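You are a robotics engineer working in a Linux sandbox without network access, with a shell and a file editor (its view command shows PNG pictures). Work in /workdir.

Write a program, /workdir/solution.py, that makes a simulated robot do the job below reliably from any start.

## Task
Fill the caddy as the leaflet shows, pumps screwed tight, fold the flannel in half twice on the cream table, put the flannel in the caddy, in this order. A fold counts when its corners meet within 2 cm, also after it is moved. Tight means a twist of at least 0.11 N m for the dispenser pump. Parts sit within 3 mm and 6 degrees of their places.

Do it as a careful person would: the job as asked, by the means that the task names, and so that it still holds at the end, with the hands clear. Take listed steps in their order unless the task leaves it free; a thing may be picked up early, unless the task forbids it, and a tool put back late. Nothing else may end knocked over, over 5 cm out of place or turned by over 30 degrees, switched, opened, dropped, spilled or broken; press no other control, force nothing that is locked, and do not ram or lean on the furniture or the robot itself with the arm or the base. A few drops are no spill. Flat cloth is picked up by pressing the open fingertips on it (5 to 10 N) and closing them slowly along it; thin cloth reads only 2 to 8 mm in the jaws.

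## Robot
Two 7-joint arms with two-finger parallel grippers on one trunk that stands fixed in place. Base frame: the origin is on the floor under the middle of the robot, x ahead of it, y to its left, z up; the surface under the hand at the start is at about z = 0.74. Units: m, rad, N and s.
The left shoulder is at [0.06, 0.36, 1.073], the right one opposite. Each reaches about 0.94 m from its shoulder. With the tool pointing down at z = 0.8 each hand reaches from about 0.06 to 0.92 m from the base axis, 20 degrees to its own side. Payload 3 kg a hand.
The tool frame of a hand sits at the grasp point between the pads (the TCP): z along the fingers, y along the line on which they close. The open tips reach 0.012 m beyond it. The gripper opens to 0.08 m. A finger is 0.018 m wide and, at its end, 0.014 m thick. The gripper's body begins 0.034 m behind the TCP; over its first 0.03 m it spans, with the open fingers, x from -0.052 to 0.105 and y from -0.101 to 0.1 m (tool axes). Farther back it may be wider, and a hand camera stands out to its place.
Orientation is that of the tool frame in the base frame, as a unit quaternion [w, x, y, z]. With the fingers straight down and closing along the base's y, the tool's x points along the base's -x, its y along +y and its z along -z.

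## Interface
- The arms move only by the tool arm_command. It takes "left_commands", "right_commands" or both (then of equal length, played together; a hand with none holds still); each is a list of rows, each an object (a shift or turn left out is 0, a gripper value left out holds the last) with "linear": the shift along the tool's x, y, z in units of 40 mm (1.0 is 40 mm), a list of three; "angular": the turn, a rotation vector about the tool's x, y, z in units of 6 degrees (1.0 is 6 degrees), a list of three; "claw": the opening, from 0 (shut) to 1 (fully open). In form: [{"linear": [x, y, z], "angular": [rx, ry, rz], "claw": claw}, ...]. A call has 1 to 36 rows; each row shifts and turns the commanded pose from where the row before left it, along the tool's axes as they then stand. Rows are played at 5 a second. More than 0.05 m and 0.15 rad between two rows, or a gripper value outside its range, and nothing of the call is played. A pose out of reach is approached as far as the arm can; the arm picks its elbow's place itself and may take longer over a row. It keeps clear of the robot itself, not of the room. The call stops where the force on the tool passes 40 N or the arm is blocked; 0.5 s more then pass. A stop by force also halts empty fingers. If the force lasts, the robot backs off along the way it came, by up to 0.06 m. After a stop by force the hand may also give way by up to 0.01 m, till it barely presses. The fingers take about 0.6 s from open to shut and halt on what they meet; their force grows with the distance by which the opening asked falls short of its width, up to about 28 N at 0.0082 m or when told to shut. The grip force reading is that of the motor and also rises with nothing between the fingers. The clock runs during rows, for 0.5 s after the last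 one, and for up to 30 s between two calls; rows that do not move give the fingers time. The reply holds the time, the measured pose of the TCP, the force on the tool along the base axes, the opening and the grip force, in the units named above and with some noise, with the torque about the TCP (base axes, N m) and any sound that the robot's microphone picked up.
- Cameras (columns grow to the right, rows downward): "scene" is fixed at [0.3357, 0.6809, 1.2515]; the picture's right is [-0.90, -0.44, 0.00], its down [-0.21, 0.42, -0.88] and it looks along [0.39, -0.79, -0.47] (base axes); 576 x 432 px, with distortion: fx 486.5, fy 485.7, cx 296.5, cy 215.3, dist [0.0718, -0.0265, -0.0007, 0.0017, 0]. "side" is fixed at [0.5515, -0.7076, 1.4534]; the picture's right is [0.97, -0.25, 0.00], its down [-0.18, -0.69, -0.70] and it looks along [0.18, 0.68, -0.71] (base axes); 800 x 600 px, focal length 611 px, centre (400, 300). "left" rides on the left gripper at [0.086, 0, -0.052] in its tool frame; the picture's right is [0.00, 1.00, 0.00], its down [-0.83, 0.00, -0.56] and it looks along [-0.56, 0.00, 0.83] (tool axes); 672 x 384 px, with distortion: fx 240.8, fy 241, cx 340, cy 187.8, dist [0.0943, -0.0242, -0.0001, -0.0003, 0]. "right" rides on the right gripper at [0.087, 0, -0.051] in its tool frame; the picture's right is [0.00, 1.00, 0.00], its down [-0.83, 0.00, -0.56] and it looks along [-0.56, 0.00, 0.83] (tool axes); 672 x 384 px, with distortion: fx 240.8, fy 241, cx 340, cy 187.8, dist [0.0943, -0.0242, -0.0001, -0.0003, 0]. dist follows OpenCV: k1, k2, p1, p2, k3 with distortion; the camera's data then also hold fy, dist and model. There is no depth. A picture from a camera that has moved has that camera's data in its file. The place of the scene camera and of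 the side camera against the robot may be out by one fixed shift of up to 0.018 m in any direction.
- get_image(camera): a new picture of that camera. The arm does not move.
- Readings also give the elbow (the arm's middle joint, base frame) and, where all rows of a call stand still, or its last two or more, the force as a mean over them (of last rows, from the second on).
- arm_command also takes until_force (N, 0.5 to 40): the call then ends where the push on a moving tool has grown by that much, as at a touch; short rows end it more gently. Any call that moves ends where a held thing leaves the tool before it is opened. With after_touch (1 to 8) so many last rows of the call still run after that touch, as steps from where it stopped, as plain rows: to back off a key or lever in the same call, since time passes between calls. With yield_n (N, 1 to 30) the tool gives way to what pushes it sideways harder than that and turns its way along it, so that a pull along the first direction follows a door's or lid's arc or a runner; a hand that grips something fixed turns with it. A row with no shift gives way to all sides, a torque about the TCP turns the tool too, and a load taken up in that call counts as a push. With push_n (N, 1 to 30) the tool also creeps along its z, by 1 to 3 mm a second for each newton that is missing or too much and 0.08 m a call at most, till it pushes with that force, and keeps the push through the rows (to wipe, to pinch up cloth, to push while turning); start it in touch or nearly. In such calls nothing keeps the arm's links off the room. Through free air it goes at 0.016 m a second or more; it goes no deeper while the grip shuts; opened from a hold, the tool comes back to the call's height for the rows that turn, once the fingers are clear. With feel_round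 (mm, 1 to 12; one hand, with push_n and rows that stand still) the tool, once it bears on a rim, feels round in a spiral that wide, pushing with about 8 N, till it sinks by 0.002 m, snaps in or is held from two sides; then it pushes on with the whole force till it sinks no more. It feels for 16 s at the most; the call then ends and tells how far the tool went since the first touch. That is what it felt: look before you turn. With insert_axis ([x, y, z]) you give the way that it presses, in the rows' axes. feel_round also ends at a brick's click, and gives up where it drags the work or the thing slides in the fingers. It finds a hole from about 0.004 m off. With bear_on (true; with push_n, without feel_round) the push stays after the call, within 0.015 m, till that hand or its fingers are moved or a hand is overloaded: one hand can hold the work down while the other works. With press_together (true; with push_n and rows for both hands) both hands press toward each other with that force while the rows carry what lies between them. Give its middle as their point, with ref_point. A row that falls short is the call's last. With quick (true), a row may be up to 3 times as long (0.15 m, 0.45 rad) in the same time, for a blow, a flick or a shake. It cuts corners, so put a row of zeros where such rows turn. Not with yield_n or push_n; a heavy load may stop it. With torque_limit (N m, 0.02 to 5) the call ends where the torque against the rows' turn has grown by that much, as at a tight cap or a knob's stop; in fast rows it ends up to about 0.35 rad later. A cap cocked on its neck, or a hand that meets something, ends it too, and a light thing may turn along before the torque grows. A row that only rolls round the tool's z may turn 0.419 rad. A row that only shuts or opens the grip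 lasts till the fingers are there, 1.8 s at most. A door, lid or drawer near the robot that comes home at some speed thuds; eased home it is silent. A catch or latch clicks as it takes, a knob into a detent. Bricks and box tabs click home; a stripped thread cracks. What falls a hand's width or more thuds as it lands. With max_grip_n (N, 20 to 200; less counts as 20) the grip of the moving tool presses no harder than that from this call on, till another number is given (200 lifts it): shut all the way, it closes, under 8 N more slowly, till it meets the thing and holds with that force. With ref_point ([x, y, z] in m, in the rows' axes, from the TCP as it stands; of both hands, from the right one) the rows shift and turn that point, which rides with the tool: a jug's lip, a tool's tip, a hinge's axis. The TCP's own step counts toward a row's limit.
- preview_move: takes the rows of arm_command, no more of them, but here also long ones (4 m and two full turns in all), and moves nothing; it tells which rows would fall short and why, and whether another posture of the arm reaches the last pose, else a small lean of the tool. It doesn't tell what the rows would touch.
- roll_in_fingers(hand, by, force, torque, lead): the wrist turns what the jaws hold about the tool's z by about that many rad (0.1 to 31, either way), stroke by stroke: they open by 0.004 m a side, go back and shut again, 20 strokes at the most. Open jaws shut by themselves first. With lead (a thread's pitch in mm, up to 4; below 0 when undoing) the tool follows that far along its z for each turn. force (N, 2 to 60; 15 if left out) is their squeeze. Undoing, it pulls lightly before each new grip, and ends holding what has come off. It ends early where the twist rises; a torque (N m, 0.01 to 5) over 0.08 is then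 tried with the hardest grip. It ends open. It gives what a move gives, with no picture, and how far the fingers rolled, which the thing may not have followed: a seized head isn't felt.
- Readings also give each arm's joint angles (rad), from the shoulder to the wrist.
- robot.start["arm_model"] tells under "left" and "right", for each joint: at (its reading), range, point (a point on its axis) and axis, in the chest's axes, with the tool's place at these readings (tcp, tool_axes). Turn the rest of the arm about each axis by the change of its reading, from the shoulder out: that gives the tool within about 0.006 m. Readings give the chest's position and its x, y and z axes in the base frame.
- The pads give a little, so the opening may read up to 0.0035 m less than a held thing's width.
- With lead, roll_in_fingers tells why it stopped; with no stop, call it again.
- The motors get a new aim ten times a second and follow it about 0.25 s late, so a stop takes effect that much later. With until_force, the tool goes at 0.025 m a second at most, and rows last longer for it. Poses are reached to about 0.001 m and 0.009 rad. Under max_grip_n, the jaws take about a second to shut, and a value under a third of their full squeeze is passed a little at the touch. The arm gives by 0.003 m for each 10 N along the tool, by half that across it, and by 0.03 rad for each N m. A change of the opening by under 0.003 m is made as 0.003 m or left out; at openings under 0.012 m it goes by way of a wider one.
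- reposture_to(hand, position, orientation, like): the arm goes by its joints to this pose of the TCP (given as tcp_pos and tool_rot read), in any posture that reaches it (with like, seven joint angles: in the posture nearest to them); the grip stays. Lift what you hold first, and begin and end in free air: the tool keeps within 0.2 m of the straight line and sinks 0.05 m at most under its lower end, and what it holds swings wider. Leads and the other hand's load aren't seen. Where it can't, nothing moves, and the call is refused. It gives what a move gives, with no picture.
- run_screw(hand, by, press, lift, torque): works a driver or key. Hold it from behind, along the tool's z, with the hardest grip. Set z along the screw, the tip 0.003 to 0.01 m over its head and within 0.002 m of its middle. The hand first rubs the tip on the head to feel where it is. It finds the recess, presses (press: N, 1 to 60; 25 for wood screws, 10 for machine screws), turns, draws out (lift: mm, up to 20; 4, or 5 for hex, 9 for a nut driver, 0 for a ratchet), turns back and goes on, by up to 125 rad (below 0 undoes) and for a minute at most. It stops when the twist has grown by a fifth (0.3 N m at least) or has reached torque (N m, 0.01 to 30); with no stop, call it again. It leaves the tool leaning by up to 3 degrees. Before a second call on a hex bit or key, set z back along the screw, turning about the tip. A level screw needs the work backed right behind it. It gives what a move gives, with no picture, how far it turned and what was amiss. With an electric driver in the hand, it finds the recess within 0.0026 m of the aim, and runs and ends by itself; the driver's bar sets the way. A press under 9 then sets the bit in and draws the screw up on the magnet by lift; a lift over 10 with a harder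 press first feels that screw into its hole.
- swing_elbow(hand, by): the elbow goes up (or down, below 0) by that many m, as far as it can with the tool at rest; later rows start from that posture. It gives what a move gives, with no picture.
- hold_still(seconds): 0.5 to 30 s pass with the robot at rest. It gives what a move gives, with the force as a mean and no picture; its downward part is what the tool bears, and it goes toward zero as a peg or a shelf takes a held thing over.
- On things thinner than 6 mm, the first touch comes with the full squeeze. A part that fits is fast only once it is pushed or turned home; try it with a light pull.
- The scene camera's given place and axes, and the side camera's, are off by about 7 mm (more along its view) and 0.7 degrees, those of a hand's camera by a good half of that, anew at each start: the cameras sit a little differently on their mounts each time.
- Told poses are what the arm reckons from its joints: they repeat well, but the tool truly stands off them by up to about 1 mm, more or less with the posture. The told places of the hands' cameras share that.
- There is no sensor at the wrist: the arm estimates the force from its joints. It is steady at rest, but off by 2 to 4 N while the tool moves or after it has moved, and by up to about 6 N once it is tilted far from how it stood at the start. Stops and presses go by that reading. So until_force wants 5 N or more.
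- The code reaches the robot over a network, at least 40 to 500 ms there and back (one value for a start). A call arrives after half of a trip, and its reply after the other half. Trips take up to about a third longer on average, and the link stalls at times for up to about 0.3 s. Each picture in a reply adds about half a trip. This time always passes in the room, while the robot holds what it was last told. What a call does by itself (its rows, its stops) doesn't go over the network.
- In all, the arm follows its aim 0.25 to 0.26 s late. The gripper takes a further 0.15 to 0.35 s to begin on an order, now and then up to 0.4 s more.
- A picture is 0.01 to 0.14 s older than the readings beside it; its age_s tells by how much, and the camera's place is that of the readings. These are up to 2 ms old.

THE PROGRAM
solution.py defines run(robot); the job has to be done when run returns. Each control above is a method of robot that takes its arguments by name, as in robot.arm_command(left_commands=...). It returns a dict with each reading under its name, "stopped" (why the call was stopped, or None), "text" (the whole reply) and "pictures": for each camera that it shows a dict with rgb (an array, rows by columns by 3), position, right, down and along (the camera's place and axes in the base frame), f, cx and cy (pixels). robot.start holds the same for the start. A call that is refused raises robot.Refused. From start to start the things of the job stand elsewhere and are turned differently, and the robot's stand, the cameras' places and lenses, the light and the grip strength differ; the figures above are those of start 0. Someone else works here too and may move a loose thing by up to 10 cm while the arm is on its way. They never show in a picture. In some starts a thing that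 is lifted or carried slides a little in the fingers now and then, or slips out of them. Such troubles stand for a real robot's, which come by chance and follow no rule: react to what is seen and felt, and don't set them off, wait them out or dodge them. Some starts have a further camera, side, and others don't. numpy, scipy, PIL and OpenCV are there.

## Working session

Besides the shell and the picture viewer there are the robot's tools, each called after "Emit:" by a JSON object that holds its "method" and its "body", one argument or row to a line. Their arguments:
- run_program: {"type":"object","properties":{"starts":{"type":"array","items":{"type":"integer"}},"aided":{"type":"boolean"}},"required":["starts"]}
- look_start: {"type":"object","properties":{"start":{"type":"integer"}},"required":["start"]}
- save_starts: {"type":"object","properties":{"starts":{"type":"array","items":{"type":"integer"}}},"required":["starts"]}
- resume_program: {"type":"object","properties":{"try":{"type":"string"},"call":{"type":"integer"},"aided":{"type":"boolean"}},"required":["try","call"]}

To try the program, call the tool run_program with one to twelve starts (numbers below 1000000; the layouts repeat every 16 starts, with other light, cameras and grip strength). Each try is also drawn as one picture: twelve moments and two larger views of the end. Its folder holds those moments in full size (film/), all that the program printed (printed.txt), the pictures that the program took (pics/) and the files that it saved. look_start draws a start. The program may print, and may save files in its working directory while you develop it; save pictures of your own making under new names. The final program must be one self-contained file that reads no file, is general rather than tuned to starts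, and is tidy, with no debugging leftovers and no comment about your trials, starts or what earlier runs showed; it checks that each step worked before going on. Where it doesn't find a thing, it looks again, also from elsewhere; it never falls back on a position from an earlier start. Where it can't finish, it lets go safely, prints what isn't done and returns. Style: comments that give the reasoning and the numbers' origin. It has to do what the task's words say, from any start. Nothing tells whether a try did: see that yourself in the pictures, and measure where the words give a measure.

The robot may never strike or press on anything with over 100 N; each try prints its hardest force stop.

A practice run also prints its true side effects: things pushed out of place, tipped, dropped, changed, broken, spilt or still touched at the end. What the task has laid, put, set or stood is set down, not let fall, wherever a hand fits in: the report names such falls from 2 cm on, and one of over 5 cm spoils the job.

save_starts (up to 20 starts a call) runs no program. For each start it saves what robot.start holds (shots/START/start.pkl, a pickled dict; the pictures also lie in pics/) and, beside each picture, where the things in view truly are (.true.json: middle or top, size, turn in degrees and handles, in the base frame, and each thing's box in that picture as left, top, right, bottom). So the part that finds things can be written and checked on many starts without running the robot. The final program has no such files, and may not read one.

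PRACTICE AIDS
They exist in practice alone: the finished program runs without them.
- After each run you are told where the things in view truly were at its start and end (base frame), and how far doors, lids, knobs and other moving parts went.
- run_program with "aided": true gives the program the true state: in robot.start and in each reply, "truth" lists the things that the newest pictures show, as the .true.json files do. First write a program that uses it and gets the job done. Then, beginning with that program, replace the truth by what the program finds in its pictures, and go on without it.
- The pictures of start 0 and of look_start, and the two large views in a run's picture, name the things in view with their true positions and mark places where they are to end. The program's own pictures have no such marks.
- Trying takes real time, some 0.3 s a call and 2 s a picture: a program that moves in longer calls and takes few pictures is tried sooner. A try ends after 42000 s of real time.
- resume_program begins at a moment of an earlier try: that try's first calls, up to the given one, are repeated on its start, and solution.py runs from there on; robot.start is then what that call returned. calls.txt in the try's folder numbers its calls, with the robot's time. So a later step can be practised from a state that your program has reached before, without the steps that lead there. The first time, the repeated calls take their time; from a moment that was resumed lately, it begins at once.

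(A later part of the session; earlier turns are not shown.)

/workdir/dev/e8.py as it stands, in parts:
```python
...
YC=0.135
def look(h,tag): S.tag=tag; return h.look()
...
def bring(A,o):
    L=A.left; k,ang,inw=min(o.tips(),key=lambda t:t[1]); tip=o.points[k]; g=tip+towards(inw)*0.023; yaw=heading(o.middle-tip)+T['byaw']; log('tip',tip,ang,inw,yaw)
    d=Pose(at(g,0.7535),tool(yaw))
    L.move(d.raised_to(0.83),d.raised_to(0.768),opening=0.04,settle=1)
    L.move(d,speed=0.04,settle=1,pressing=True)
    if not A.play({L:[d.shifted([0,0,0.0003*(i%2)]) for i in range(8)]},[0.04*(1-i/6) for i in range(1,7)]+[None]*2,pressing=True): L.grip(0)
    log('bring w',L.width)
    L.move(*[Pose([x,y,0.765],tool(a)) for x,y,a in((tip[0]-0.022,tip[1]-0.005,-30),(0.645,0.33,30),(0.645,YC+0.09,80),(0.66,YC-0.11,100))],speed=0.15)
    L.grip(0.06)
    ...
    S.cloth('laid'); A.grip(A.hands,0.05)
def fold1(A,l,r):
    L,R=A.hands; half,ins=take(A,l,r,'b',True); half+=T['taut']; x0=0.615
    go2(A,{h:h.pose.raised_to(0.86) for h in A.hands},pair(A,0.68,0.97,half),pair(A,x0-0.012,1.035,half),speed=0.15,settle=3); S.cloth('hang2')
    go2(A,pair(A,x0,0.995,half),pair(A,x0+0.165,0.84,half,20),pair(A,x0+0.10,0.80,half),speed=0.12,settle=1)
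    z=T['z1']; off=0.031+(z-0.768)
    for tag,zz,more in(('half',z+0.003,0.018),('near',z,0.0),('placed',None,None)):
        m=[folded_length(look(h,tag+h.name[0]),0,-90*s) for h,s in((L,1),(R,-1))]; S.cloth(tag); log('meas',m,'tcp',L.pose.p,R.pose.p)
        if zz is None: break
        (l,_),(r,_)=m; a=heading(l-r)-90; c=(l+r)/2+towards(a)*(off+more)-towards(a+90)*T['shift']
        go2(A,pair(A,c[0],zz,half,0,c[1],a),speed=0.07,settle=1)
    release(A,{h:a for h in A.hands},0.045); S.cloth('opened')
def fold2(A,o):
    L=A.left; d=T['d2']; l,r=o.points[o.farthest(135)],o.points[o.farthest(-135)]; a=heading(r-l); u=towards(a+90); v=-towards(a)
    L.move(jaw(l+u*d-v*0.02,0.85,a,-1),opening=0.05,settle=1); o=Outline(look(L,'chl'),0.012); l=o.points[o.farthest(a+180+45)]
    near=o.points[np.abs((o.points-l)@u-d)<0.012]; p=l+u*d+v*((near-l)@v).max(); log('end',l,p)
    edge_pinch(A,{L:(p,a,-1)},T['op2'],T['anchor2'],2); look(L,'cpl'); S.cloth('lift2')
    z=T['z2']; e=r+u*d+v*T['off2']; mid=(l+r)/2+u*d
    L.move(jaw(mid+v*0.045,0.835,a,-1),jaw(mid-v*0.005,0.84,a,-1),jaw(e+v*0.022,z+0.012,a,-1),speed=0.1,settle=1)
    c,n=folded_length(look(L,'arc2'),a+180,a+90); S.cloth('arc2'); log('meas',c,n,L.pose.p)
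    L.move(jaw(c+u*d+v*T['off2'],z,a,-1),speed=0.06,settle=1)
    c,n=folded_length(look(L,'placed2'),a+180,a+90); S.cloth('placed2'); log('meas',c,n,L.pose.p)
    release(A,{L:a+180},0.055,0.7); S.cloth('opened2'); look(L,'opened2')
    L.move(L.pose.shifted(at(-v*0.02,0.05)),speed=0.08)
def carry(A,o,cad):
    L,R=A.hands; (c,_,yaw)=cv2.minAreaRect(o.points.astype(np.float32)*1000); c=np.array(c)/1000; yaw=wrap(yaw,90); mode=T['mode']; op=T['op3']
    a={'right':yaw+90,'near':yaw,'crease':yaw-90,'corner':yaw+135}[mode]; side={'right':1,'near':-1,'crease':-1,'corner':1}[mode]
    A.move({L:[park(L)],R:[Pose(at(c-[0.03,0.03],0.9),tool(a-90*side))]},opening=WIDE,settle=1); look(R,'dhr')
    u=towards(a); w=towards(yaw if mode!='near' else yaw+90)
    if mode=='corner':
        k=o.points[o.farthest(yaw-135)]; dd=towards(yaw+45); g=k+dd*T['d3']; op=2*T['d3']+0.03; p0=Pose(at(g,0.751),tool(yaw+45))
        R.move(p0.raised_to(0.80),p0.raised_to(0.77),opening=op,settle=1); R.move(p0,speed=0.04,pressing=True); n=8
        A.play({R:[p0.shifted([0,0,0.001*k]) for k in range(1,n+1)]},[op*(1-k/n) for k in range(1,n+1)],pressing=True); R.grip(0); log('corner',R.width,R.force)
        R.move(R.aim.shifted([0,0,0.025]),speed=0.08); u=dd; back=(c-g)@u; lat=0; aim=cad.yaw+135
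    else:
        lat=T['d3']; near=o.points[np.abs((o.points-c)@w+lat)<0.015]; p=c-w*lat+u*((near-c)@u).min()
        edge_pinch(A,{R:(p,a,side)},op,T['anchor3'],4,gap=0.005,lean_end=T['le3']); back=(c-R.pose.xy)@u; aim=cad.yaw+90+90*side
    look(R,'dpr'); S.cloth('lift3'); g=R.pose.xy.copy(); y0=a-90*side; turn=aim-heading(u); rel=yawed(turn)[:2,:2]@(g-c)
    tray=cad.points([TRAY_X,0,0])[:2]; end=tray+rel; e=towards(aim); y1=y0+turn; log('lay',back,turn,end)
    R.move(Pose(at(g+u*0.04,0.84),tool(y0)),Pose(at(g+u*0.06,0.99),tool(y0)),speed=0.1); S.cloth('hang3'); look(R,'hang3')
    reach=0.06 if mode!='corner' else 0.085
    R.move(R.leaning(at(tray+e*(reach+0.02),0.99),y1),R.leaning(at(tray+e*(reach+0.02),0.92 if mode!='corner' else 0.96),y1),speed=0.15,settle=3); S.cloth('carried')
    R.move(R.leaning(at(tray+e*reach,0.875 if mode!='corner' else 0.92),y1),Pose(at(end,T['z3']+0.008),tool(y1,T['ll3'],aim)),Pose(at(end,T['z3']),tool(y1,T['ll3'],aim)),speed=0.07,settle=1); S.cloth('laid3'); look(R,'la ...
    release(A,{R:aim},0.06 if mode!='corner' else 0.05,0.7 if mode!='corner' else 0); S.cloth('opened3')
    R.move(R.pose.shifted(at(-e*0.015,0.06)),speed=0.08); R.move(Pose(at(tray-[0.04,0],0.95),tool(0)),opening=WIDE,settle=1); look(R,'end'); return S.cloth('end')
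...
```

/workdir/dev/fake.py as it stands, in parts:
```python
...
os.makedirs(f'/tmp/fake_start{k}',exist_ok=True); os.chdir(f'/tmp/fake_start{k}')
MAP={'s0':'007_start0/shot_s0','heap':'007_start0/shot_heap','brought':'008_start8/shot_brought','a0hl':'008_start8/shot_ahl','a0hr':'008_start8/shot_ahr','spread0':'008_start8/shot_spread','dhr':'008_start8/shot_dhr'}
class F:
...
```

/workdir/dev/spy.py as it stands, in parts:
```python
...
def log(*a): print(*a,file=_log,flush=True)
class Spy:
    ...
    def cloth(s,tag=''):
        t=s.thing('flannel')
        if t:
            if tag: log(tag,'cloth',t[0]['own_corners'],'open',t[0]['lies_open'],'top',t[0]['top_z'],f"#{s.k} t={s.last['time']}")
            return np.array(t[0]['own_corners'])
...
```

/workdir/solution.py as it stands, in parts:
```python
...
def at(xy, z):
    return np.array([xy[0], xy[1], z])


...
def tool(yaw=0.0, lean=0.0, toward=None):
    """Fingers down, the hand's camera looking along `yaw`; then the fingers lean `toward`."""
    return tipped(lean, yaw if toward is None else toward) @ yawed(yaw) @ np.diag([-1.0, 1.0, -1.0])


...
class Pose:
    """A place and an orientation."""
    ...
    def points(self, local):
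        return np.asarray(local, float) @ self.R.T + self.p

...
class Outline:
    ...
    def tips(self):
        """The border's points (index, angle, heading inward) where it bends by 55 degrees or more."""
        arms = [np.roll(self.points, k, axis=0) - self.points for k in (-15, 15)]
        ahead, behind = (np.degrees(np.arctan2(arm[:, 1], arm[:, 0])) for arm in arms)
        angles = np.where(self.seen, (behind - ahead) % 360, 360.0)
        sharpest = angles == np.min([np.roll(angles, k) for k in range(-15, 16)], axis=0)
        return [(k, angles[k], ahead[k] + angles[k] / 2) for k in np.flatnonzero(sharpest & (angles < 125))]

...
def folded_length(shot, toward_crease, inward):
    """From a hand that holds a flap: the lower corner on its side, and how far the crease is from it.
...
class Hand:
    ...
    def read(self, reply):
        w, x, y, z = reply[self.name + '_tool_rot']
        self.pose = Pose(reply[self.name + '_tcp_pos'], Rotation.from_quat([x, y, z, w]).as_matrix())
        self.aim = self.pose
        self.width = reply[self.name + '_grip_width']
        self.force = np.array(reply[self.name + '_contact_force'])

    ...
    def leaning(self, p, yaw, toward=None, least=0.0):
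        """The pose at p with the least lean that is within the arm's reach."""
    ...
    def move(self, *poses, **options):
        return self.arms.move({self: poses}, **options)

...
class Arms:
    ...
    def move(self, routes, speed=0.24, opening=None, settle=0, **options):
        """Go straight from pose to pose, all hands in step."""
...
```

```bash
cd /workdir && python3 - <<'E'
s=open('dev/e8.py').read()
s=s.replace("k,ang,inw=min(o.tips(),key=lambda t:t[1]);","k,ang,inw=min(o.tips(),key=lambda t:t[1]+400*o.points[t[0]][0]);")
s=s.replace("""        m=[folded_length(look(h,tag+h.name[0]),0,-90*s) for h,s in((L,1),(R,-1))]; S.cloth(tag); log('meas',m,'tcp',L.pose.p,R.pose.p)
""","""        m=[fl_(look(h,tag+h.name[0]),0,-90*s,m0) for h,s,m0 in((L,1,m[0]),(R,-1,m[1]))]; S.cloth(tag); log('meas',m,'tcp',L.pose.p,R.pose.p)
""")
s=s.replace("    z=T['z1']; off=0.031+(z-0.768)\n","    z=T['z1']; off=0.031+(z-0.768); m=[(np.array([x0,YC+0.138]),0),(np.array([x0,YC-0.138]),0)]\n")
s=s.replace("c,n=folded_length(look(L,'arc2'),a+180,a+90)","c,n=fl_(look(L,'arc2'),a+180,a+90,(r,0))")
s=s.replace("c,n=folded_length(look(L,'placed2'),a+180,a+90)","c,n=fl_(look(L,'placed2'),a+180,a+90,(c,0))")
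s=s.replace("def fold1(A,l,r):","""def fl_(shot,a,b,default):
    try: return folded_length(shot,a,b)
    except Exception as e: log('folded_length failed',e); return default
def fold1(A,l,r):""")
open('dev/e8.py','w').write(s)
f=open('dev/fake.py').read()
f=f.replace("'dhr':'008_start8/shot_dhr'}","'dhr':'008_start8/shot_dhr','placedl':'008_start8/shot_nearl','placedr':'008_start8/shot_nearr'}")
open('dev/fake.py','w').write(f)
E
cat src/[0-5]*.py dev/spy.py dev/e8.py > solution.py; ls runs/008_start8; for k in 0 4 5 16 20 53; do python3 dev/fake.py $k; tail -4 /tmp/fake_start$k/log.txt | cut -c1-200; done
```

```text
calls.txt
film
film.png
log.txt
pics
printed.txt
rows.txt
shot_ahl.pkl
shot_ahr.pkl
shot_apl.pkl
shot_apr.pkl
shot_arc2.pkl
shot_bhl.pkl
shot_bhr.pkl
shot_bpl.pkl
shot_bpr.pkl
shot_brought.pkl
shot_carried.pkl
shot_carriedl.pkl
shot_chl.pkl
shot_cpl.pkl
shot_dhr.pkl
shot_dpr.pkl
shot_end.pkl
shot_fold1.pkl
shot_fold2.pkl
shot_halfl.pkl
shot_halfr.pkl
shot_laid.pkl
shot_nearl.pkl
shot_nearr.pkl
shot_placed2.pkl
shot_spread.pkl
solution.py
0 [48, 90] 246 246 2 141.20000000000002
#93 shot laid3 right
opened3 cloth [[0.864, 0.297, 0.744], [0.808, 0.173, 0.743], [0.818, 0.22, 0.769], [0.692, 0.39, 0.743]] open 0.31 top 0.798 #94 t=138.00000000000003
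#97 shot end right
end cloth [[0.864, 0.297, 0.744], [0.808, 0.173, 0.743], [0.818, 0.22, 0.769], [0.692, 0.39, 0.743]] open 0.31 top 0.798 #97 t=141.20000000000002
0 [48, 89] 246 FAR right [0.745 0.067 0.99 ] 0.729
246 2 144.00000000000006
#93 shot laid3 right
opened3 cloth [[0.864, 0.296, 0.744], [0.808, 0.173, 0.743], [0.818, 0.22, 0.769], [0.692, 0.39, 0.743]] open 0.31 top 0.798 #94 t=140.80000000000007
#97 shot end right
end cloth [[0.864, 0.296, 0.744], [0.808, 0.173, 0.743], [0.818, 0.22, 0.769], [0.692, 0.39, 0.743]] open 0.31 top 0.798 #97 t=144.00000000000006
FAR right [1.279 0.086 0.766] 1.202
FAR right [1.279 0.086 0.754] 1.203
FAR right [1.283 0.097 0.754] 1.211
FAR right [1.283 0.096 0.754] 1.211
FAR right [1.283 0.096 0.779] 1.209
EXC cannot unpack non-iterable NoneType object
2 98.00000000000003
    _,l,r=hem(o); spread(A,l,r,f'a{n}'); o=overview(A,f'spread{n}')
    ^^^^^
TypeError: cannot unpack non-iterable NoneType object

0 [48, 90] 246 246 2 143.00000000000003
#93 shot laid3 right
opened3 cloth [[0.864, 0.297, 0.744], [0.808, 0.173, 0.743], [0.818, 0.22, 0.769], [0.692, 0.39, 0.743]] open 0.31 top 0.798 #94 t=139.40000000000003
#97 shot end right
end cloth [[0.864, 0.297, 0.744], [0.808, 0.173, 0.743], [0.818, 0.22, 0.769], [0.692, 0.39, 0.743]] open 0.31 top 0.798 #97 t=143.00000000000003
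0 [48, 89] 246 FAR right [0.708 0.114 0.99 ] 0.725
246 2 141.4
#93 shot laid3 right
opened3 cloth [[0.864, 0.296, 0.744], [0.808, 0.173, 0.743], [0.818, 0.22, 0.769], [0.692, 0.39, 0.743]] open 0.31 top 0.798 #94 t=138.20000000000002
#97 shot end right
end cloth [[0.864, 0.296, 0.744], [0.808, 0.173, 0.743], [0.818, 0.22, 0.769], [0.692, 0.39, 0.743]] open 0.31 top 0.798 #97 t=141.4
FAR right [1.279 0.086 0.766] 1.202
FAR right [1.279 0.086 0.754] 1.203
FAR right [1.283 0.097 0.754] 1.211
FAR right [1.283 0.096 0.754] 1.211
FAR right [1.283 0.096 0.779] 1.209
EXC cannot unpack non-iterable NoneType object
2 99.20000000000003
    _,l,r=hem(o); spread(A,l,r,f'a{n}'); o=overview(A,f'spread{n}')
    ^^^^^
TypeError: cannot unpack non-iterable NoneType object
```

```bash
cd /workdir && python3 - <<'E'
s=open('dev/e8.py').read()
s=s.replace("R.move(Pose(at(g+u*0.04,0.84),tool(y0)),Pose(at(g+u*0.06,0.99),tool(y0)),speed=0.1)","R.move(R.leaning(at(g+u*0.04,0.84),y0),R.leaning(at(g+u*0.06,0.99),y0),speed=0.1)")
open('dev/e8.py','w').write(s)
E
cat src/[0-5]*.py dev/spy.py dev/e8.py > solution.py; python3 dev/fake.py 4
```

```text
0 [48, 89] 246 246 2 144.00000000000006
```

Emit:
{"method": "run_program", "body": {
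  "starts": [0,4,5,16,20,21,32,36,37,48,52,53],
  "aided": true
}}

```text
start 0: the program ran to its end; ended at 138 s after 73 calls; force stops 0; side effects: none; picture: runs/009_start0/film.png
truly, at the start (base frame, m): caddy middle [0.823, -0.261, 0.755], turned -95.0 degrees; hand wash bottle middle [0.597, -0.214, 0.789], turned -89.0 degrees; hand lotion bottle middle [0.65, -0.313, 0.789], turned -86.0 degrees; soap bar middle [0.634, -0.119, 0.771], turned -3.0 degrees; dispenser pump middle [0.641, -0.386, 0.805], turned -90.0 degrees; dispenser pump middle [0.641, -0.446, 0.805], turned -90.0 degrees; flannel middle [0.765, 0.273, 0.761], its own corners [[0.864, 0.297, 0.744], [0.808, 0.173, 0.743], [0.818, 0.22, 0.769], [0.692, 0.39, 0.743]], 31% lying open; cream table top [0.915, -0.02, 0.74], turned -90.0 degrees; caddy top [0.82, -0.292, 0.746], turned -95.0 degrees; pump holder middle [0.648, -0.416, 0.777], turned -90.0 degrees
truly, at the end (base frame, m): caddy middle [0.823, -0.261, 0.755], turned -95.0 degrees; hand wash bottle middle [0.597, -0.214, 0.789], turned -89.0 degrees; hand lotion bottle middle [0.65, -0.313, 0.789], turned -86.0 degrees; soap bar middle [0.634, -0.119, 0.771], turned -3.0 degrees; dispenser pump middle [0.641, -0.386, 0.805], turned -90.0 degrees; dispenser pump middle [0.641, -0.446, 0.805], turned -90.0 degrees; flannel middle [0.75, 0.137, 0.744], its own corners [[0.86, 0.286, 0.744], [0.603, 0.258, 0.743], [0.639, -0.009, 0.743], [0.905, 0.016, 0.747]], 97% lying open; cream table top [0.915, -0.02, 0.74], turned -90.0 degrees; caddy top [0.82, -0.292, 0.746], turned -95.0 degrees; pump holder middle [0.648, -0.416, 0.777], turned -90.0 degrees
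0 EXC no pinch
764 138.1

start 4: the program ran to its end; ended at 141 s after 73 calls; force stops 0; side effects: none; picture: runs/009_start4/film.png
truly, at the start (base frame, m): caddy middle [0.851, -0.329, 0.755], turned -92.0 degrees; hand wash bottle middle [0.633, -0.181, 0.789], turned -79.0 degrees; hand lotion bottle middle [0.636, -0.295, 0.789], turned -102.0 degrees; soap bar middle [0.705, -0.157, 0.771], turned 8.0 degrees; dispenser pump middle [0.639, -0.427, 0.805], turned -108.0 degrees; dispenser pump middle [0.62, -0.484, 0.805], turned -108.0 degrees; flannel middle [0.765, 0.273, 0.761], its own corners [[0.864, 0.296, 0.744], [0.808, 0.173, 0.743], [0.818, 0.22, 0.769], [0.692, 0.39, 0.743]], 31% lying open; cream table top [0.915, -0.02, 0.74], turned -90.0 degrees; caddy top [0.85, -0.36, 0.746], turned -92.0 degrees; pump holder middle [0.636, -0.457, 0.777], turned -108.0 degrees
truly, at the end (base frame, m): caddy middle [0.851, -0.329, 0.755], turned -92.0 degrees; hand wash bottle middle [0.633, -0.181, 0.789], turned -79.0 degrees; hand lotion bottle middle [0.636, -0.295, 0.789], turned -102.0 degrees; soap bar middle [0.705, -0.157, 0.771], turned 8.0 degrees; dispenser pump middle [0.639, -0.427, 0.805], turned -108.0 degrees; dispenser pump middle [0.62, -0.484, 0.805], turned -108.0 degrees; flannel middle [0.766, 0.135, 0.744], its own corners [[0.895, 0.272, 0.747], [0.623, 0.261, 0.743], [0.655, -0.007, 0.743], [0.906, 0.003, 0.749]], 96% lying open; cream table top [0.915, -0.02, 0.74], turned -90.0 degrees; caddy top [0.85, -0.36, 0.746], turned -92.0 degrees; leaflet middle [1.074, -0.16, 0.873], turned -90.0 degrees
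0 EXC no pinch
877 140.9

start 5: the program ran to its end; ended at 138 s after 73 calls; force stops 0; side effects: none; picture: runs/009_start5/film.png
truly, at the start (base frame, m): caddy middle [0.816, -0.211, 0.755], turned -87.0 degrees; hand wash bottle middle [0.613, -0.192, 0.789], turned -92.0 degrees; hand lotion bottle middle [0.647, -0.305, 0.789], turned -75.0 degrees; soap bar middle [0.597, -0.13, 0.771], turned 3.0 degrees; dispenser pump middle [0.677, -0.401, 0.805], turned -122.0 degrees; dispenser pump middle [0.645, -0.451, 0.805], turned -122.0 degrees; flannel middle [0.765, 0.273, 0.761], its own corners [[0.864, 0.296, 0.744], [0.808, 0.173, 0.743], [0.818, 0.22, 0.769], [0.692, 0.39, 0.743]], 31% lying open; cream table top [0.915, -0.02, 0.74], turned -90.0 degrees; caddy top [0.818, -0.242, 0.746], turned -87.0 degrees; pump holder middle [0.667, -0.43, 0.777], turned -122.0 degrees
truly, at the end (base frame, m): caddy middle [0.816, -0.211, 0.755], turned -87.0 degrees; hand wash bottle middle [0.613, -0.192, 0.789], turned -92.0 degrees; hand lotion bottle middle [0.647, -0.305, 0.789], turned -75.0 degrees; soap bar middle [0.597, -0.13, 0.771], turned 3.0 degrees; dispenser pump middle [0.677, -0.401, 0.805], turned -122.0 degrees; dispenser pump middle [0.645, -0.451, 0.805], turned -122.0 degrees; flannel middle [0.766, 0.129, 0.744], its own corners [[0.889, 0.273, 0.744], [0.625, 0.253, 0.743], [0.656, -0.014, 0.743], [0.908, -0.001, 0.749]], 95% lying open; cream table top [0.915, -0.02, 0.74], turned -90.0 degrees; caddy top [0.818, -0.242, 0.746], turned -87.0 degrees; pump holder middle [0.667, -0.43, 0.777], turned -122.0 degrees
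0 EXC no pinch
766 137.5

start 16: the program ran to its end; ended at 57 s after 24 calls; force stops 0; side effects: none; picture: runs/009_start16/film.png
truly, at the start (base frame, m): caddy middle [0.823, -0.261, 0.755], turned -95.0 degrees; hand wash bottle middle [0.597, -0.214, 0.789], turned -89.0 degrees; hand lotion bottle middle [0.65, -0.313, 0.789], turned -86.0 degrees; soap bar middle [0.634, -0.119, 0.771], turned -3.0 degrees; dispenser pump middle [0.64, -0.386, 0.805], turned -90.0 degrees; dispenser pump middle [0.641, -0.446, 0.805], turned -90.0 degrees; flannel middle [0.765, 0.273, 0.761], its own corners [[0.864, 0.296, 0.744], [0.808, 0.173, 0.743], [0.818, 0.22, 0.769], [0.692, 0.39, 0.743]], 31% lying open; cream table top [0.915, -0.02, 0.74], turned -90.0 degrees; caddy top [0.82, -0.292, 0.746], turned -95.0 degrees; pump holder middle [0.648, -0.416, 0.777], turned -90.0 degrees
truly, at the end (base frame, m): caddy middle [0.823, -0.261, 0.755], turned -95.0 degrees; hand wash bottle middle [0.597, -0.214, 0.789], turned -89.0 degrees; hand lotion bottle middle [0.65, -0.313, 0.789], turned -86.0 degrees; soap bar middle [0.634, -0.119, 0.771], turned -3.0 degrees; dispenser pump middle [0.64, -0.386, 0.805], turned -90.0 degrees; dispenser pump middle [0.641, -0.446, 0.805], turned -90.0 degrees; flannel middle [0.695, 0.146, 0.749], its own corners [[0.756, 0.319, 0.743], [0.853, 0.149, 0.743], [0.687, 0.077, 0.748], [0.526, 0.182, 0.727]], 78% lying open; cream table top [0.915, -0.02, 0.74], turned -90.0 degrees; caddy top [0.82, -0.292, 0.746], turned -95.0 degrees; pump holder middle [0.648, -0.416, 0.777], turned -90.0 degrees
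EXC cannot unpack non-iterable NoneType object
276 56.0

start 20: the program ran to its end; ended at 152 s after 73 calls; force stops 0; side effects: none; picture: runs/009_start20/film.png
truly, at the start (base frame, m): caddy middle [0.851, -0.329, 0.755], turned -92.0 degrees; hand wash bottle middle [0.633, -0.181, 0.789], turned -79.0 degrees; hand lotion bottle middle [0.636, -0.295, 0.789], turned -102.0 degrees; soap bar middle [0.705, -0.157, 0.771], turned 8.0 degrees; dispenser pump middle [0.639, -0.427, 0.805], turned -108.0 degrees; dispenser pump middle [0.62, -0.484, 0.805], turned -108.0 degrees; flannel middle [0.765, 0.273, 0.761], its own corners [[0.864, 0.296, 0.744], [0.808, 0.173, 0.743], [0.818, 0.22, 0.769], [0.692, 0.39, 0.743]], 31% lying open; cream table top [0.915, -0.02, 0.74], turned -90.0 degrees; caddy top [0.85, -0.36, 0.746], turned -92.0 degrees; pump holder middle [0.636, -0.457, 0.777], turned -108.0 degrees
truly, at the end (base frame, m): caddy middle [0.851, -0.329, 0.755], turned -92.0 degrees; hand wash bottle middle [0.633, -0.181, 0.789], turned -79.0 degrees; hand lotion bottle middle [0.636, -0.295, 0.789], turned -102.0 degrees; soap bar middle [0.705, -0.157, 0.771], turned 8.0 degrees; dispenser pump middle [0.639, -0.427, 0.805], turned -108.0 degrees; dispenser pump middle [0.62, -0.484, 0.805], turned -108.0 degrees; flannel middle [0.774, 0.125, 0.744], its own corners [[0.892, 0.278, 0.746], [0.622, 0.236, 0.743], [0.677, -0.026, 0.743], [0.917, 0.002, 0.745]], 96% lying open; cream table top [0.915, -0.02, 0.74], turned -90.0 degrees; caddy top [0.85, -0.36, 0.746], turned -92.0 degrees; leaflet middle [1.074, -0.16, 0.873], turned -90.0 degrees
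0 EXC no pinch
869 152.1

start 21: the program ran to its end; ended at 146 s after 73 calls; force stops 0; side effects: none; picture: runs/009_start21/film.png
truly, at the start (base frame, m): caddy middle [0.816, -0.211, 0.755], turned -87.0 degrees; hand wash bottle middle [0.613, -0.192, 0.789], turned -92.0 degrees; hand lotion bottle middle [0.647, -0.305, 0.789], turned -75.0 degrees; soap bar middle [0.597, -0.13, 0.771], turned 3.0 degrees; dispenser pump middle [0.677, -0.401, 0.805], turned -122.0 degrees; dispenser pump middle [0.645, -0.451, 0.805], turned -122.0 degrees; flannel middle [0.765, 0.273, 0.761], its own corners [[0.864, 0.296, 0.744], [0.808, 0.173, 0.743], [0.818, 0.22, 0.769], [0.692, 0.39, 0.743]], 31% lying open; cream table top [0.915, -0.02, 0.74], turned -90.0 degrees; caddy top [0.818, -0.242, 0.746], turned -87.0 degrees; pump holder middle [0.667, -0.43, 0.777], turned -122.0 degrees
truly, at the end (base frame, m): caddy middle [0.816, -0.211, 0.755], turned -87.0 degrees; hand wash bottle middle [0.613, -0.192, 0.789], turned -92.0 degrees; hand lotion bottle middle [0.647, -0.305, 0.789], turned -75.0 degrees; soap bar middle [0.597, -0.13, 0.771], turned 3.0 degrees; dispenser pump middle [0.677, -0.401, 0.805], turned -122.0 degrees; dispenser pump middle [0.645, -0.451, 0.805], turned -122.0 degrees; flannel middle [0.77, 0.13, 0.744], its own corners [[0.899, 0.267, 0.747], [0.629, 0.259, 0.743], [0.654, -0.01, 0.743], [0.91, -0.002, 0.749]], 96% lying open; cream table top [0.915, -0.02, 0.74], turned -90.0 degrees; caddy top [0.818, -0.242, 0.746], turned -87.0 degrees
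0 EXC no pinch
816 146.4

start 32: the program ran to its end; ended at 156 s after 85 calls; force stops 1, the hardest at 40 N; side effects: none; picture: runs/009_start32/film.png
truly, at the start (base frame, m): caddy middle [0.823, -0.261, 0.755], turned -95.0 degrees; hand wash bottle middle [0.597, -0.214, 0.789], turned -89.0 degrees; hand lotion bottle middle [0.65, -0.313, 0.789], turned -86.0 degrees; soap bar middle [0.634, -0.119, 0.771], turned -3.0 degrees; dispenser pump middle [0.64, -0.386, 0.805], turned -90.0 degrees; dispenser pump middle [0.641, -0.446, 0.805], turned -90.0 degrees; flannel middle [0.765, 0.273, 0.761], its own corners [[0.864, 0.296, 0.744], [0.808, 0.173, 0.743], [0.818, 0.22, 0.769], [0.692, 0.39, 0.743]], 31% lying open; cream table top [0.915, -0.02, 0.74], turned -90.0 degrees; caddy top [0.82, -0.292, 0.746], turned -95.0 degrees; pump holder middle [0.648, -0.416, 0.777], turned -90.0 degrees
truly, at the end (base frame, m): caddy middle [0.823, -0.261, 0.755], turned -95.0 degrees; hand wash bottle middle [0.597, -0.214, 0.789], turned -89.0 degrees; hand lotion bottle middle [0.65, -0.313, 0.789], turned -86.0 degrees; soap bar middle [0.634, -0.119, 0.771], turned -3.0 degrees; dispenser pump middle [0.64, -0.386, 0.805], turned -90.0 degrees; dispenser pump middle [0.641, -0.446, 0.805], turned -90.0 degrees; flannel middle [0.642, 0.118, 0.753], its own corners [[0.575, 0.282, 0.748], [0.613, 0.049, 0.795], [0.62, 0.017, 0.75], [0.611, 0.014, 0.743]], 39% lying open; cream table top [0.915, -0.02, 0.74], turned -90.0 degrees; caddy top [0.82, -0.292, 0.746], turned -95.0 degrees
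0 [10, 13] 270 EXC row 1 steps farther than a row can; nothing moved
999 155.1

start 36: the program ran to its end; ended at 146 s after 73 calls; force stops 0; side effects: none; picture: runs/009_start36/film.png
truly, at the start (base frame, m): caddy middle [0.851, -0.329, 0.755], turned -92.0 degrees; hand wash bottle middle [0.633, -0.181, 0.789], turned -79.0 degrees; hand lotion bottle middle [0.636, -0.295, 0.789], turned -102.0 degrees; soap bar middle [0.705, -0.157, 0.771], turned 8.0 degrees; dispenser pump middle [0.639, -0.427, 0.805], turned -108.0 degrees; dispenser pump middle [0.62, -0.484, 0.805], turned -108.0 degrees; flannel middle [0.765, 0.273, 0.761], its own corners [[0.864, 0.296, 0.744], [0.808, 0.173, 0.743], [0.818, 0.22, 0.769], [0.692, 0.39, 0.743]], 31% lying open; cream table top [0.915, -0.02, 0.74], turned -90.0 degrees; caddy top [0.85, -0.36, 0.746], turned -92.0 degrees; pump holder middle [0.636, -0.457, 0.777], turned -108.0 degrees
truly, at the end (base frame, m): caddy middle [0.851, -0.329, 0.755], turned -92.0 degrees; hand wash bottle middle [0.633, -0.181, 0.789], turned -79.0 degrees; hand lotion bottle middle [0.636, -0.295, 0.789], turned -102.0 degrees; soap bar middle [0.705, -0.157, 0.771], turned 8.0 degrees; dispenser pump middle [0.639, -0.427, 0.805], turned -108.0 degrees; dispenser pump middle [0.62, -0.484, 0.805], turned -108.0 degrees; flannel middle [0.775, 0.123, 0.743], its own corners [[0.891, 0.27, 0.744], [0.627, 0.243, 0.743], [0.659, -0.024, 0.743], [0.928, 0.005, 0.749]], 97% lying open; cream table top [0.915, -0.02, 0.74], turned -90.0 degrees; caddy top [0.85, -0.36, 0.746], turned -92.0 degrees; leaflet middle [1.074, -0.16, 0.873], turned -90.0 degrees
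0 EXC no pinch
823 146.2

start 37: the program ran to its end; ended at 162 s after 89 calls; force stops 0; side effects: none; picture: runs/009_start37/film.png
truly, at the start (base frame, m): caddy middle [0.816, -0.211, 0.755], turned -87.0 degrees; hand wash bottle middle [0.613, -0.192, 0.789], turned -92.0 degrees; hand lotion bottle middle [0.647, -0.305, 0.789], turned -75.0 degrees; soap bar middle [0.597, -0.13, 0.771], turned 3.0 degrees; dispenser pump middle [0.677, -0.401, 0.805], turned -122.0 degrees; dispenser pump middle [0.645, -0.451, 0.805], turned -122.0 degrees; flannel middle [0.765, 0.273, 0.761], its own corners [[0.864, 0.296, 0.744], [0.808, 0.173, 0.743], [0.818, 0.22, 0.769], [0.692, 0.39, 0.743]], 31% lying open; cream table top [0.915, -0.02, 0.74], turned -90.0 degrees; caddy top [0.818, -0.242, 0.746], turned -87.0 degrees; pump holder middle [0.667, -0.43, 0.777], turned -122.0 degrees
truly, at the end (base frame, m): caddy middle [0.816, -0.211, 0.755], turned -87.0 degrees; hand wash bottle middle [0.613, -0.192, 0.789], turned -92.0 degrees; hand lotion bottle middle [0.647, -0.305, 0.789], turned -75.0 degrees; soap bar middle [0.597, -0.13, 0.771], turned 3.0 degrees; dispenser pump middle [0.677, -0.401, 0.805], turned -122.0 degrees; dispenser pump middle [0.645, -0.451, 0.805], turned -122.0 degrees; flannel middle [0.759, 0.101, 0.744], its own corners [[0.626, 0.228, 0.744], [0.873, 0.247, 0.75], [0.904, -0.027, 0.743], [0.634, -0.041, 0.743]], 96% lying open; cream table top [0.915, -0.02, 0.74], turned -90.0 degrees; caddy top [0.818, -0.242, 0.746], turned -87.0 degrees; pump holder middle [0.667, -0.43, 0.777], turned -122.0 degrees
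1 EXC no pinch
1067 161.8

start 48: the program ran to its end; ended at 149 s after 73 calls; force stops 0; side effects: none; picture: runs/009_start48/film.png
truly, at the start (base frame, m): caddy middle [0.823, -0.261, 0.755], turned -95.0 degrees; hand wash bottle middle [0.597, -0.214, 0.789], turned -89.0 degrees; hand lotion bottle middle [0.65, -0.313, 0.789], turned -86.0 degrees; soap bar middle [0.634, -0.119, 0.771], turned -3.0 degrees; dispenser pump middle [0.64, -0.386, 0.805], turned -90.0 degrees; dispenser pump middle [0.641, -0.446, 0.805], turned -90.0 degrees; flannel middle [0.765, 0.273, 0.761], its own corners [[0.864, 0.296, 0.744], [0.808, 0.173, 0.743], [0.818, 0.22, 0.769], [0.692, 0.39, 0.743]], 31% lying open; cream table top [0.915, -0.02, 0.74], turned -90.0 degrees; caddy top [0.82, -0.292, 0.746], turned -95.0 degrees; pump holder middle [0.648, -0.416, 0.777], turned -90.0 degrees
truly, at the end (base frame, m): caddy middle [0.823, -0.261, 0.755], turned -95.0 degrees; hand wash bottle middle [0.597, -0.214, 0.789], turned -89.0 degrees; hand lotion bottle middle [0.65, -0.313, 0.789], turned -86.0 degrees; soap bar middle [0.634, -0.119, 0.771], turned -3.0 degrees; dispenser pump middle [0.64, -0.386, 0.805], turned -90.0 degrees; dispenser pump middle [0.641, -0.446, 0.805], turned -90.0 degrees; flannel middle [0.769, 0.134, 0.744], its own corners [[0.895, 0.272, 0.746], [0.637, 0.262, 0.743], [0.655, -0.005, 0.743], [0.906, 0.002, 0.749]], 93% lying open; cream table top [0.915, -0.02, 0.74], turned -90.0 degrees; caddy top [0.82, -0.292, 0.746], turned -95.0 degrees; pump holder middle [0.648, -0.416, 0.777], turned -90.0 degrees
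0 EXC no pinch
829 149.0

start 52: the program ran to its end; ended at 132 s after 73 calls; force stops 0; side effects: none; picture: runs/009_start52/film.png
truly, at the start (base frame, m): caddy middle [0.851, -0.329, 0.755], turned -92.0 degrees; hand wash bottle middle [0.633, -0.181, 0.789], turned -79.0 degrees; hand lotion bottle middle [0.636, -0.295, 0.789], turned -102.0 degrees; soap bar middle [0.705, -0.157, 0.771], turned 8.0 degrees; dispenser pump middle [0.639, -0.427, 0.805], turned -108.0 degrees; dispenser pump middle [0.62, -0.484, 0.805], turned -108.0 degrees; flannel middle [0.765, 0.273, 0.761], its own corners [[0.864, 0.296, 0.744], [0.808, 0.173, 0.743], [0.818, 0.22, 0.769], [0.692, 0.39, 0.743]], 31% lying open; cream table top [0.915, -0.02, 0.74], turned -90.0 degrees; caddy top [0.85, -0.36, 0.746], turned -92.0 degrees; pump holder middle [0.636, -0.457, 0.777], turned -108.0 degrees
truly, at the end (base frame, m): caddy middle [0.851, -0.329, 0.755], turned -92.0 degrees; hand wash bottle middle [0.633, -0.181, 0.789], turned -79.0 degrees; hand lotion bottle middle [0.636, -0.295, 0.789], turned -102.0 degrees; soap bar middle [0.705, -0.157, 0.771], turned 8.0 degrees; dispenser pump middle [0.639, -0.427, 0.805], turned -108.0 degrees; dispenser pump middle [0.62, -0.484, 0.805], turned -108.0 degrees; flannel middle [0.778, 0.124, 0.743], its own corners [[0.866, 0.288, 0.743], [0.608, 0.222, 0.744], [0.683, -0.034, 0.743], [0.949, 0.024, 0.743]], 98% lying open; cream table top [0.915, -0.02, 0.74], turned -90.0 degrees; caddy top [0.85, -0.36, 0.746], turned -92.0 degrees; leaflet middle [1.074, -0.16, 0.873], turned -90.0 degrees
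0 EXC no pinch
778 131.9

start 53: the program ran to its end; ended at 208 s after 97 calls; force stops 0; side effects: none; picture: runs/009_start53/film.png
truly, at the start (base frame, m): caddy middle [0.816, -0.211, 0.755], turned -87.0 degrees; hand wash bottle middle [0.613, -0.192, 0.789], turned -92.0 degrees; hand lotion bottle middle [0.647, -0.305, 0.789], turned -75.0 degrees; soap bar middle [0.597, -0.13, 0.771], turned 3.0 degrees; dispenser pump middle [0.677, -0.401, 0.805], turned -122.0 degrees; dispenser pump middle [0.645, -0.451, 0.805], turned -122.0 degrees; flannel middle [0.765, 0.273, 0.761], its own corners [[0.864, 0.296, 0.744], [0.808, 0.173, 0.743], [0.818, 0.22, 0.769], [0.692, 0.39, 0.743]], 31% lying open; cream table top [0.915, -0.02, 0.74], turned -90.0 degrees; caddy top [0.818, -0.242, 0.746], turned -87.0 degrees; pump holder middle [0.667, -0.43, 0.777], turned -122.0 degrees
truly, at the end (base frame, m): caddy middle [0.816, -0.211, 0.755], turned -87.0 degrees; hand wash bottle middle [0.613, -0.192, 0.789], turned -92.0 degrees; hand lotion bottle middle [0.647, -0.305, 0.789], turned -75.0 degrees; soap bar middle [0.597, -0.13, 0.771], turned 3.0 degrees; dispenser pump middle [0.677, -0.401, 0.805], turned -122.0 degrees; dispenser pump middle [0.645, -0.451, 0.805], turned -122.0 degrees; flannel middle [0.851, -0.266, 0.77], its own corners [[0.827, -0.145, 0.78], [0.815, -0.151, 0.775], [0.757, -0.381, 0.794], [0.765, -0.377, 0.779]], 38% lying open; cream table top [0.915, -0.02, 0.74], turned -90.0 degrees; caddy top [0.818, -0.242, 0.746], turned -87.0 degrees; pump holder middle [0.667, -0.43, 0.777], turned -122.0 degrees; leaflet middle [1.112, -0.256, 0.873], turned -93.0 degrees
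0 [3, 4] 274 246 1421 206.8
```

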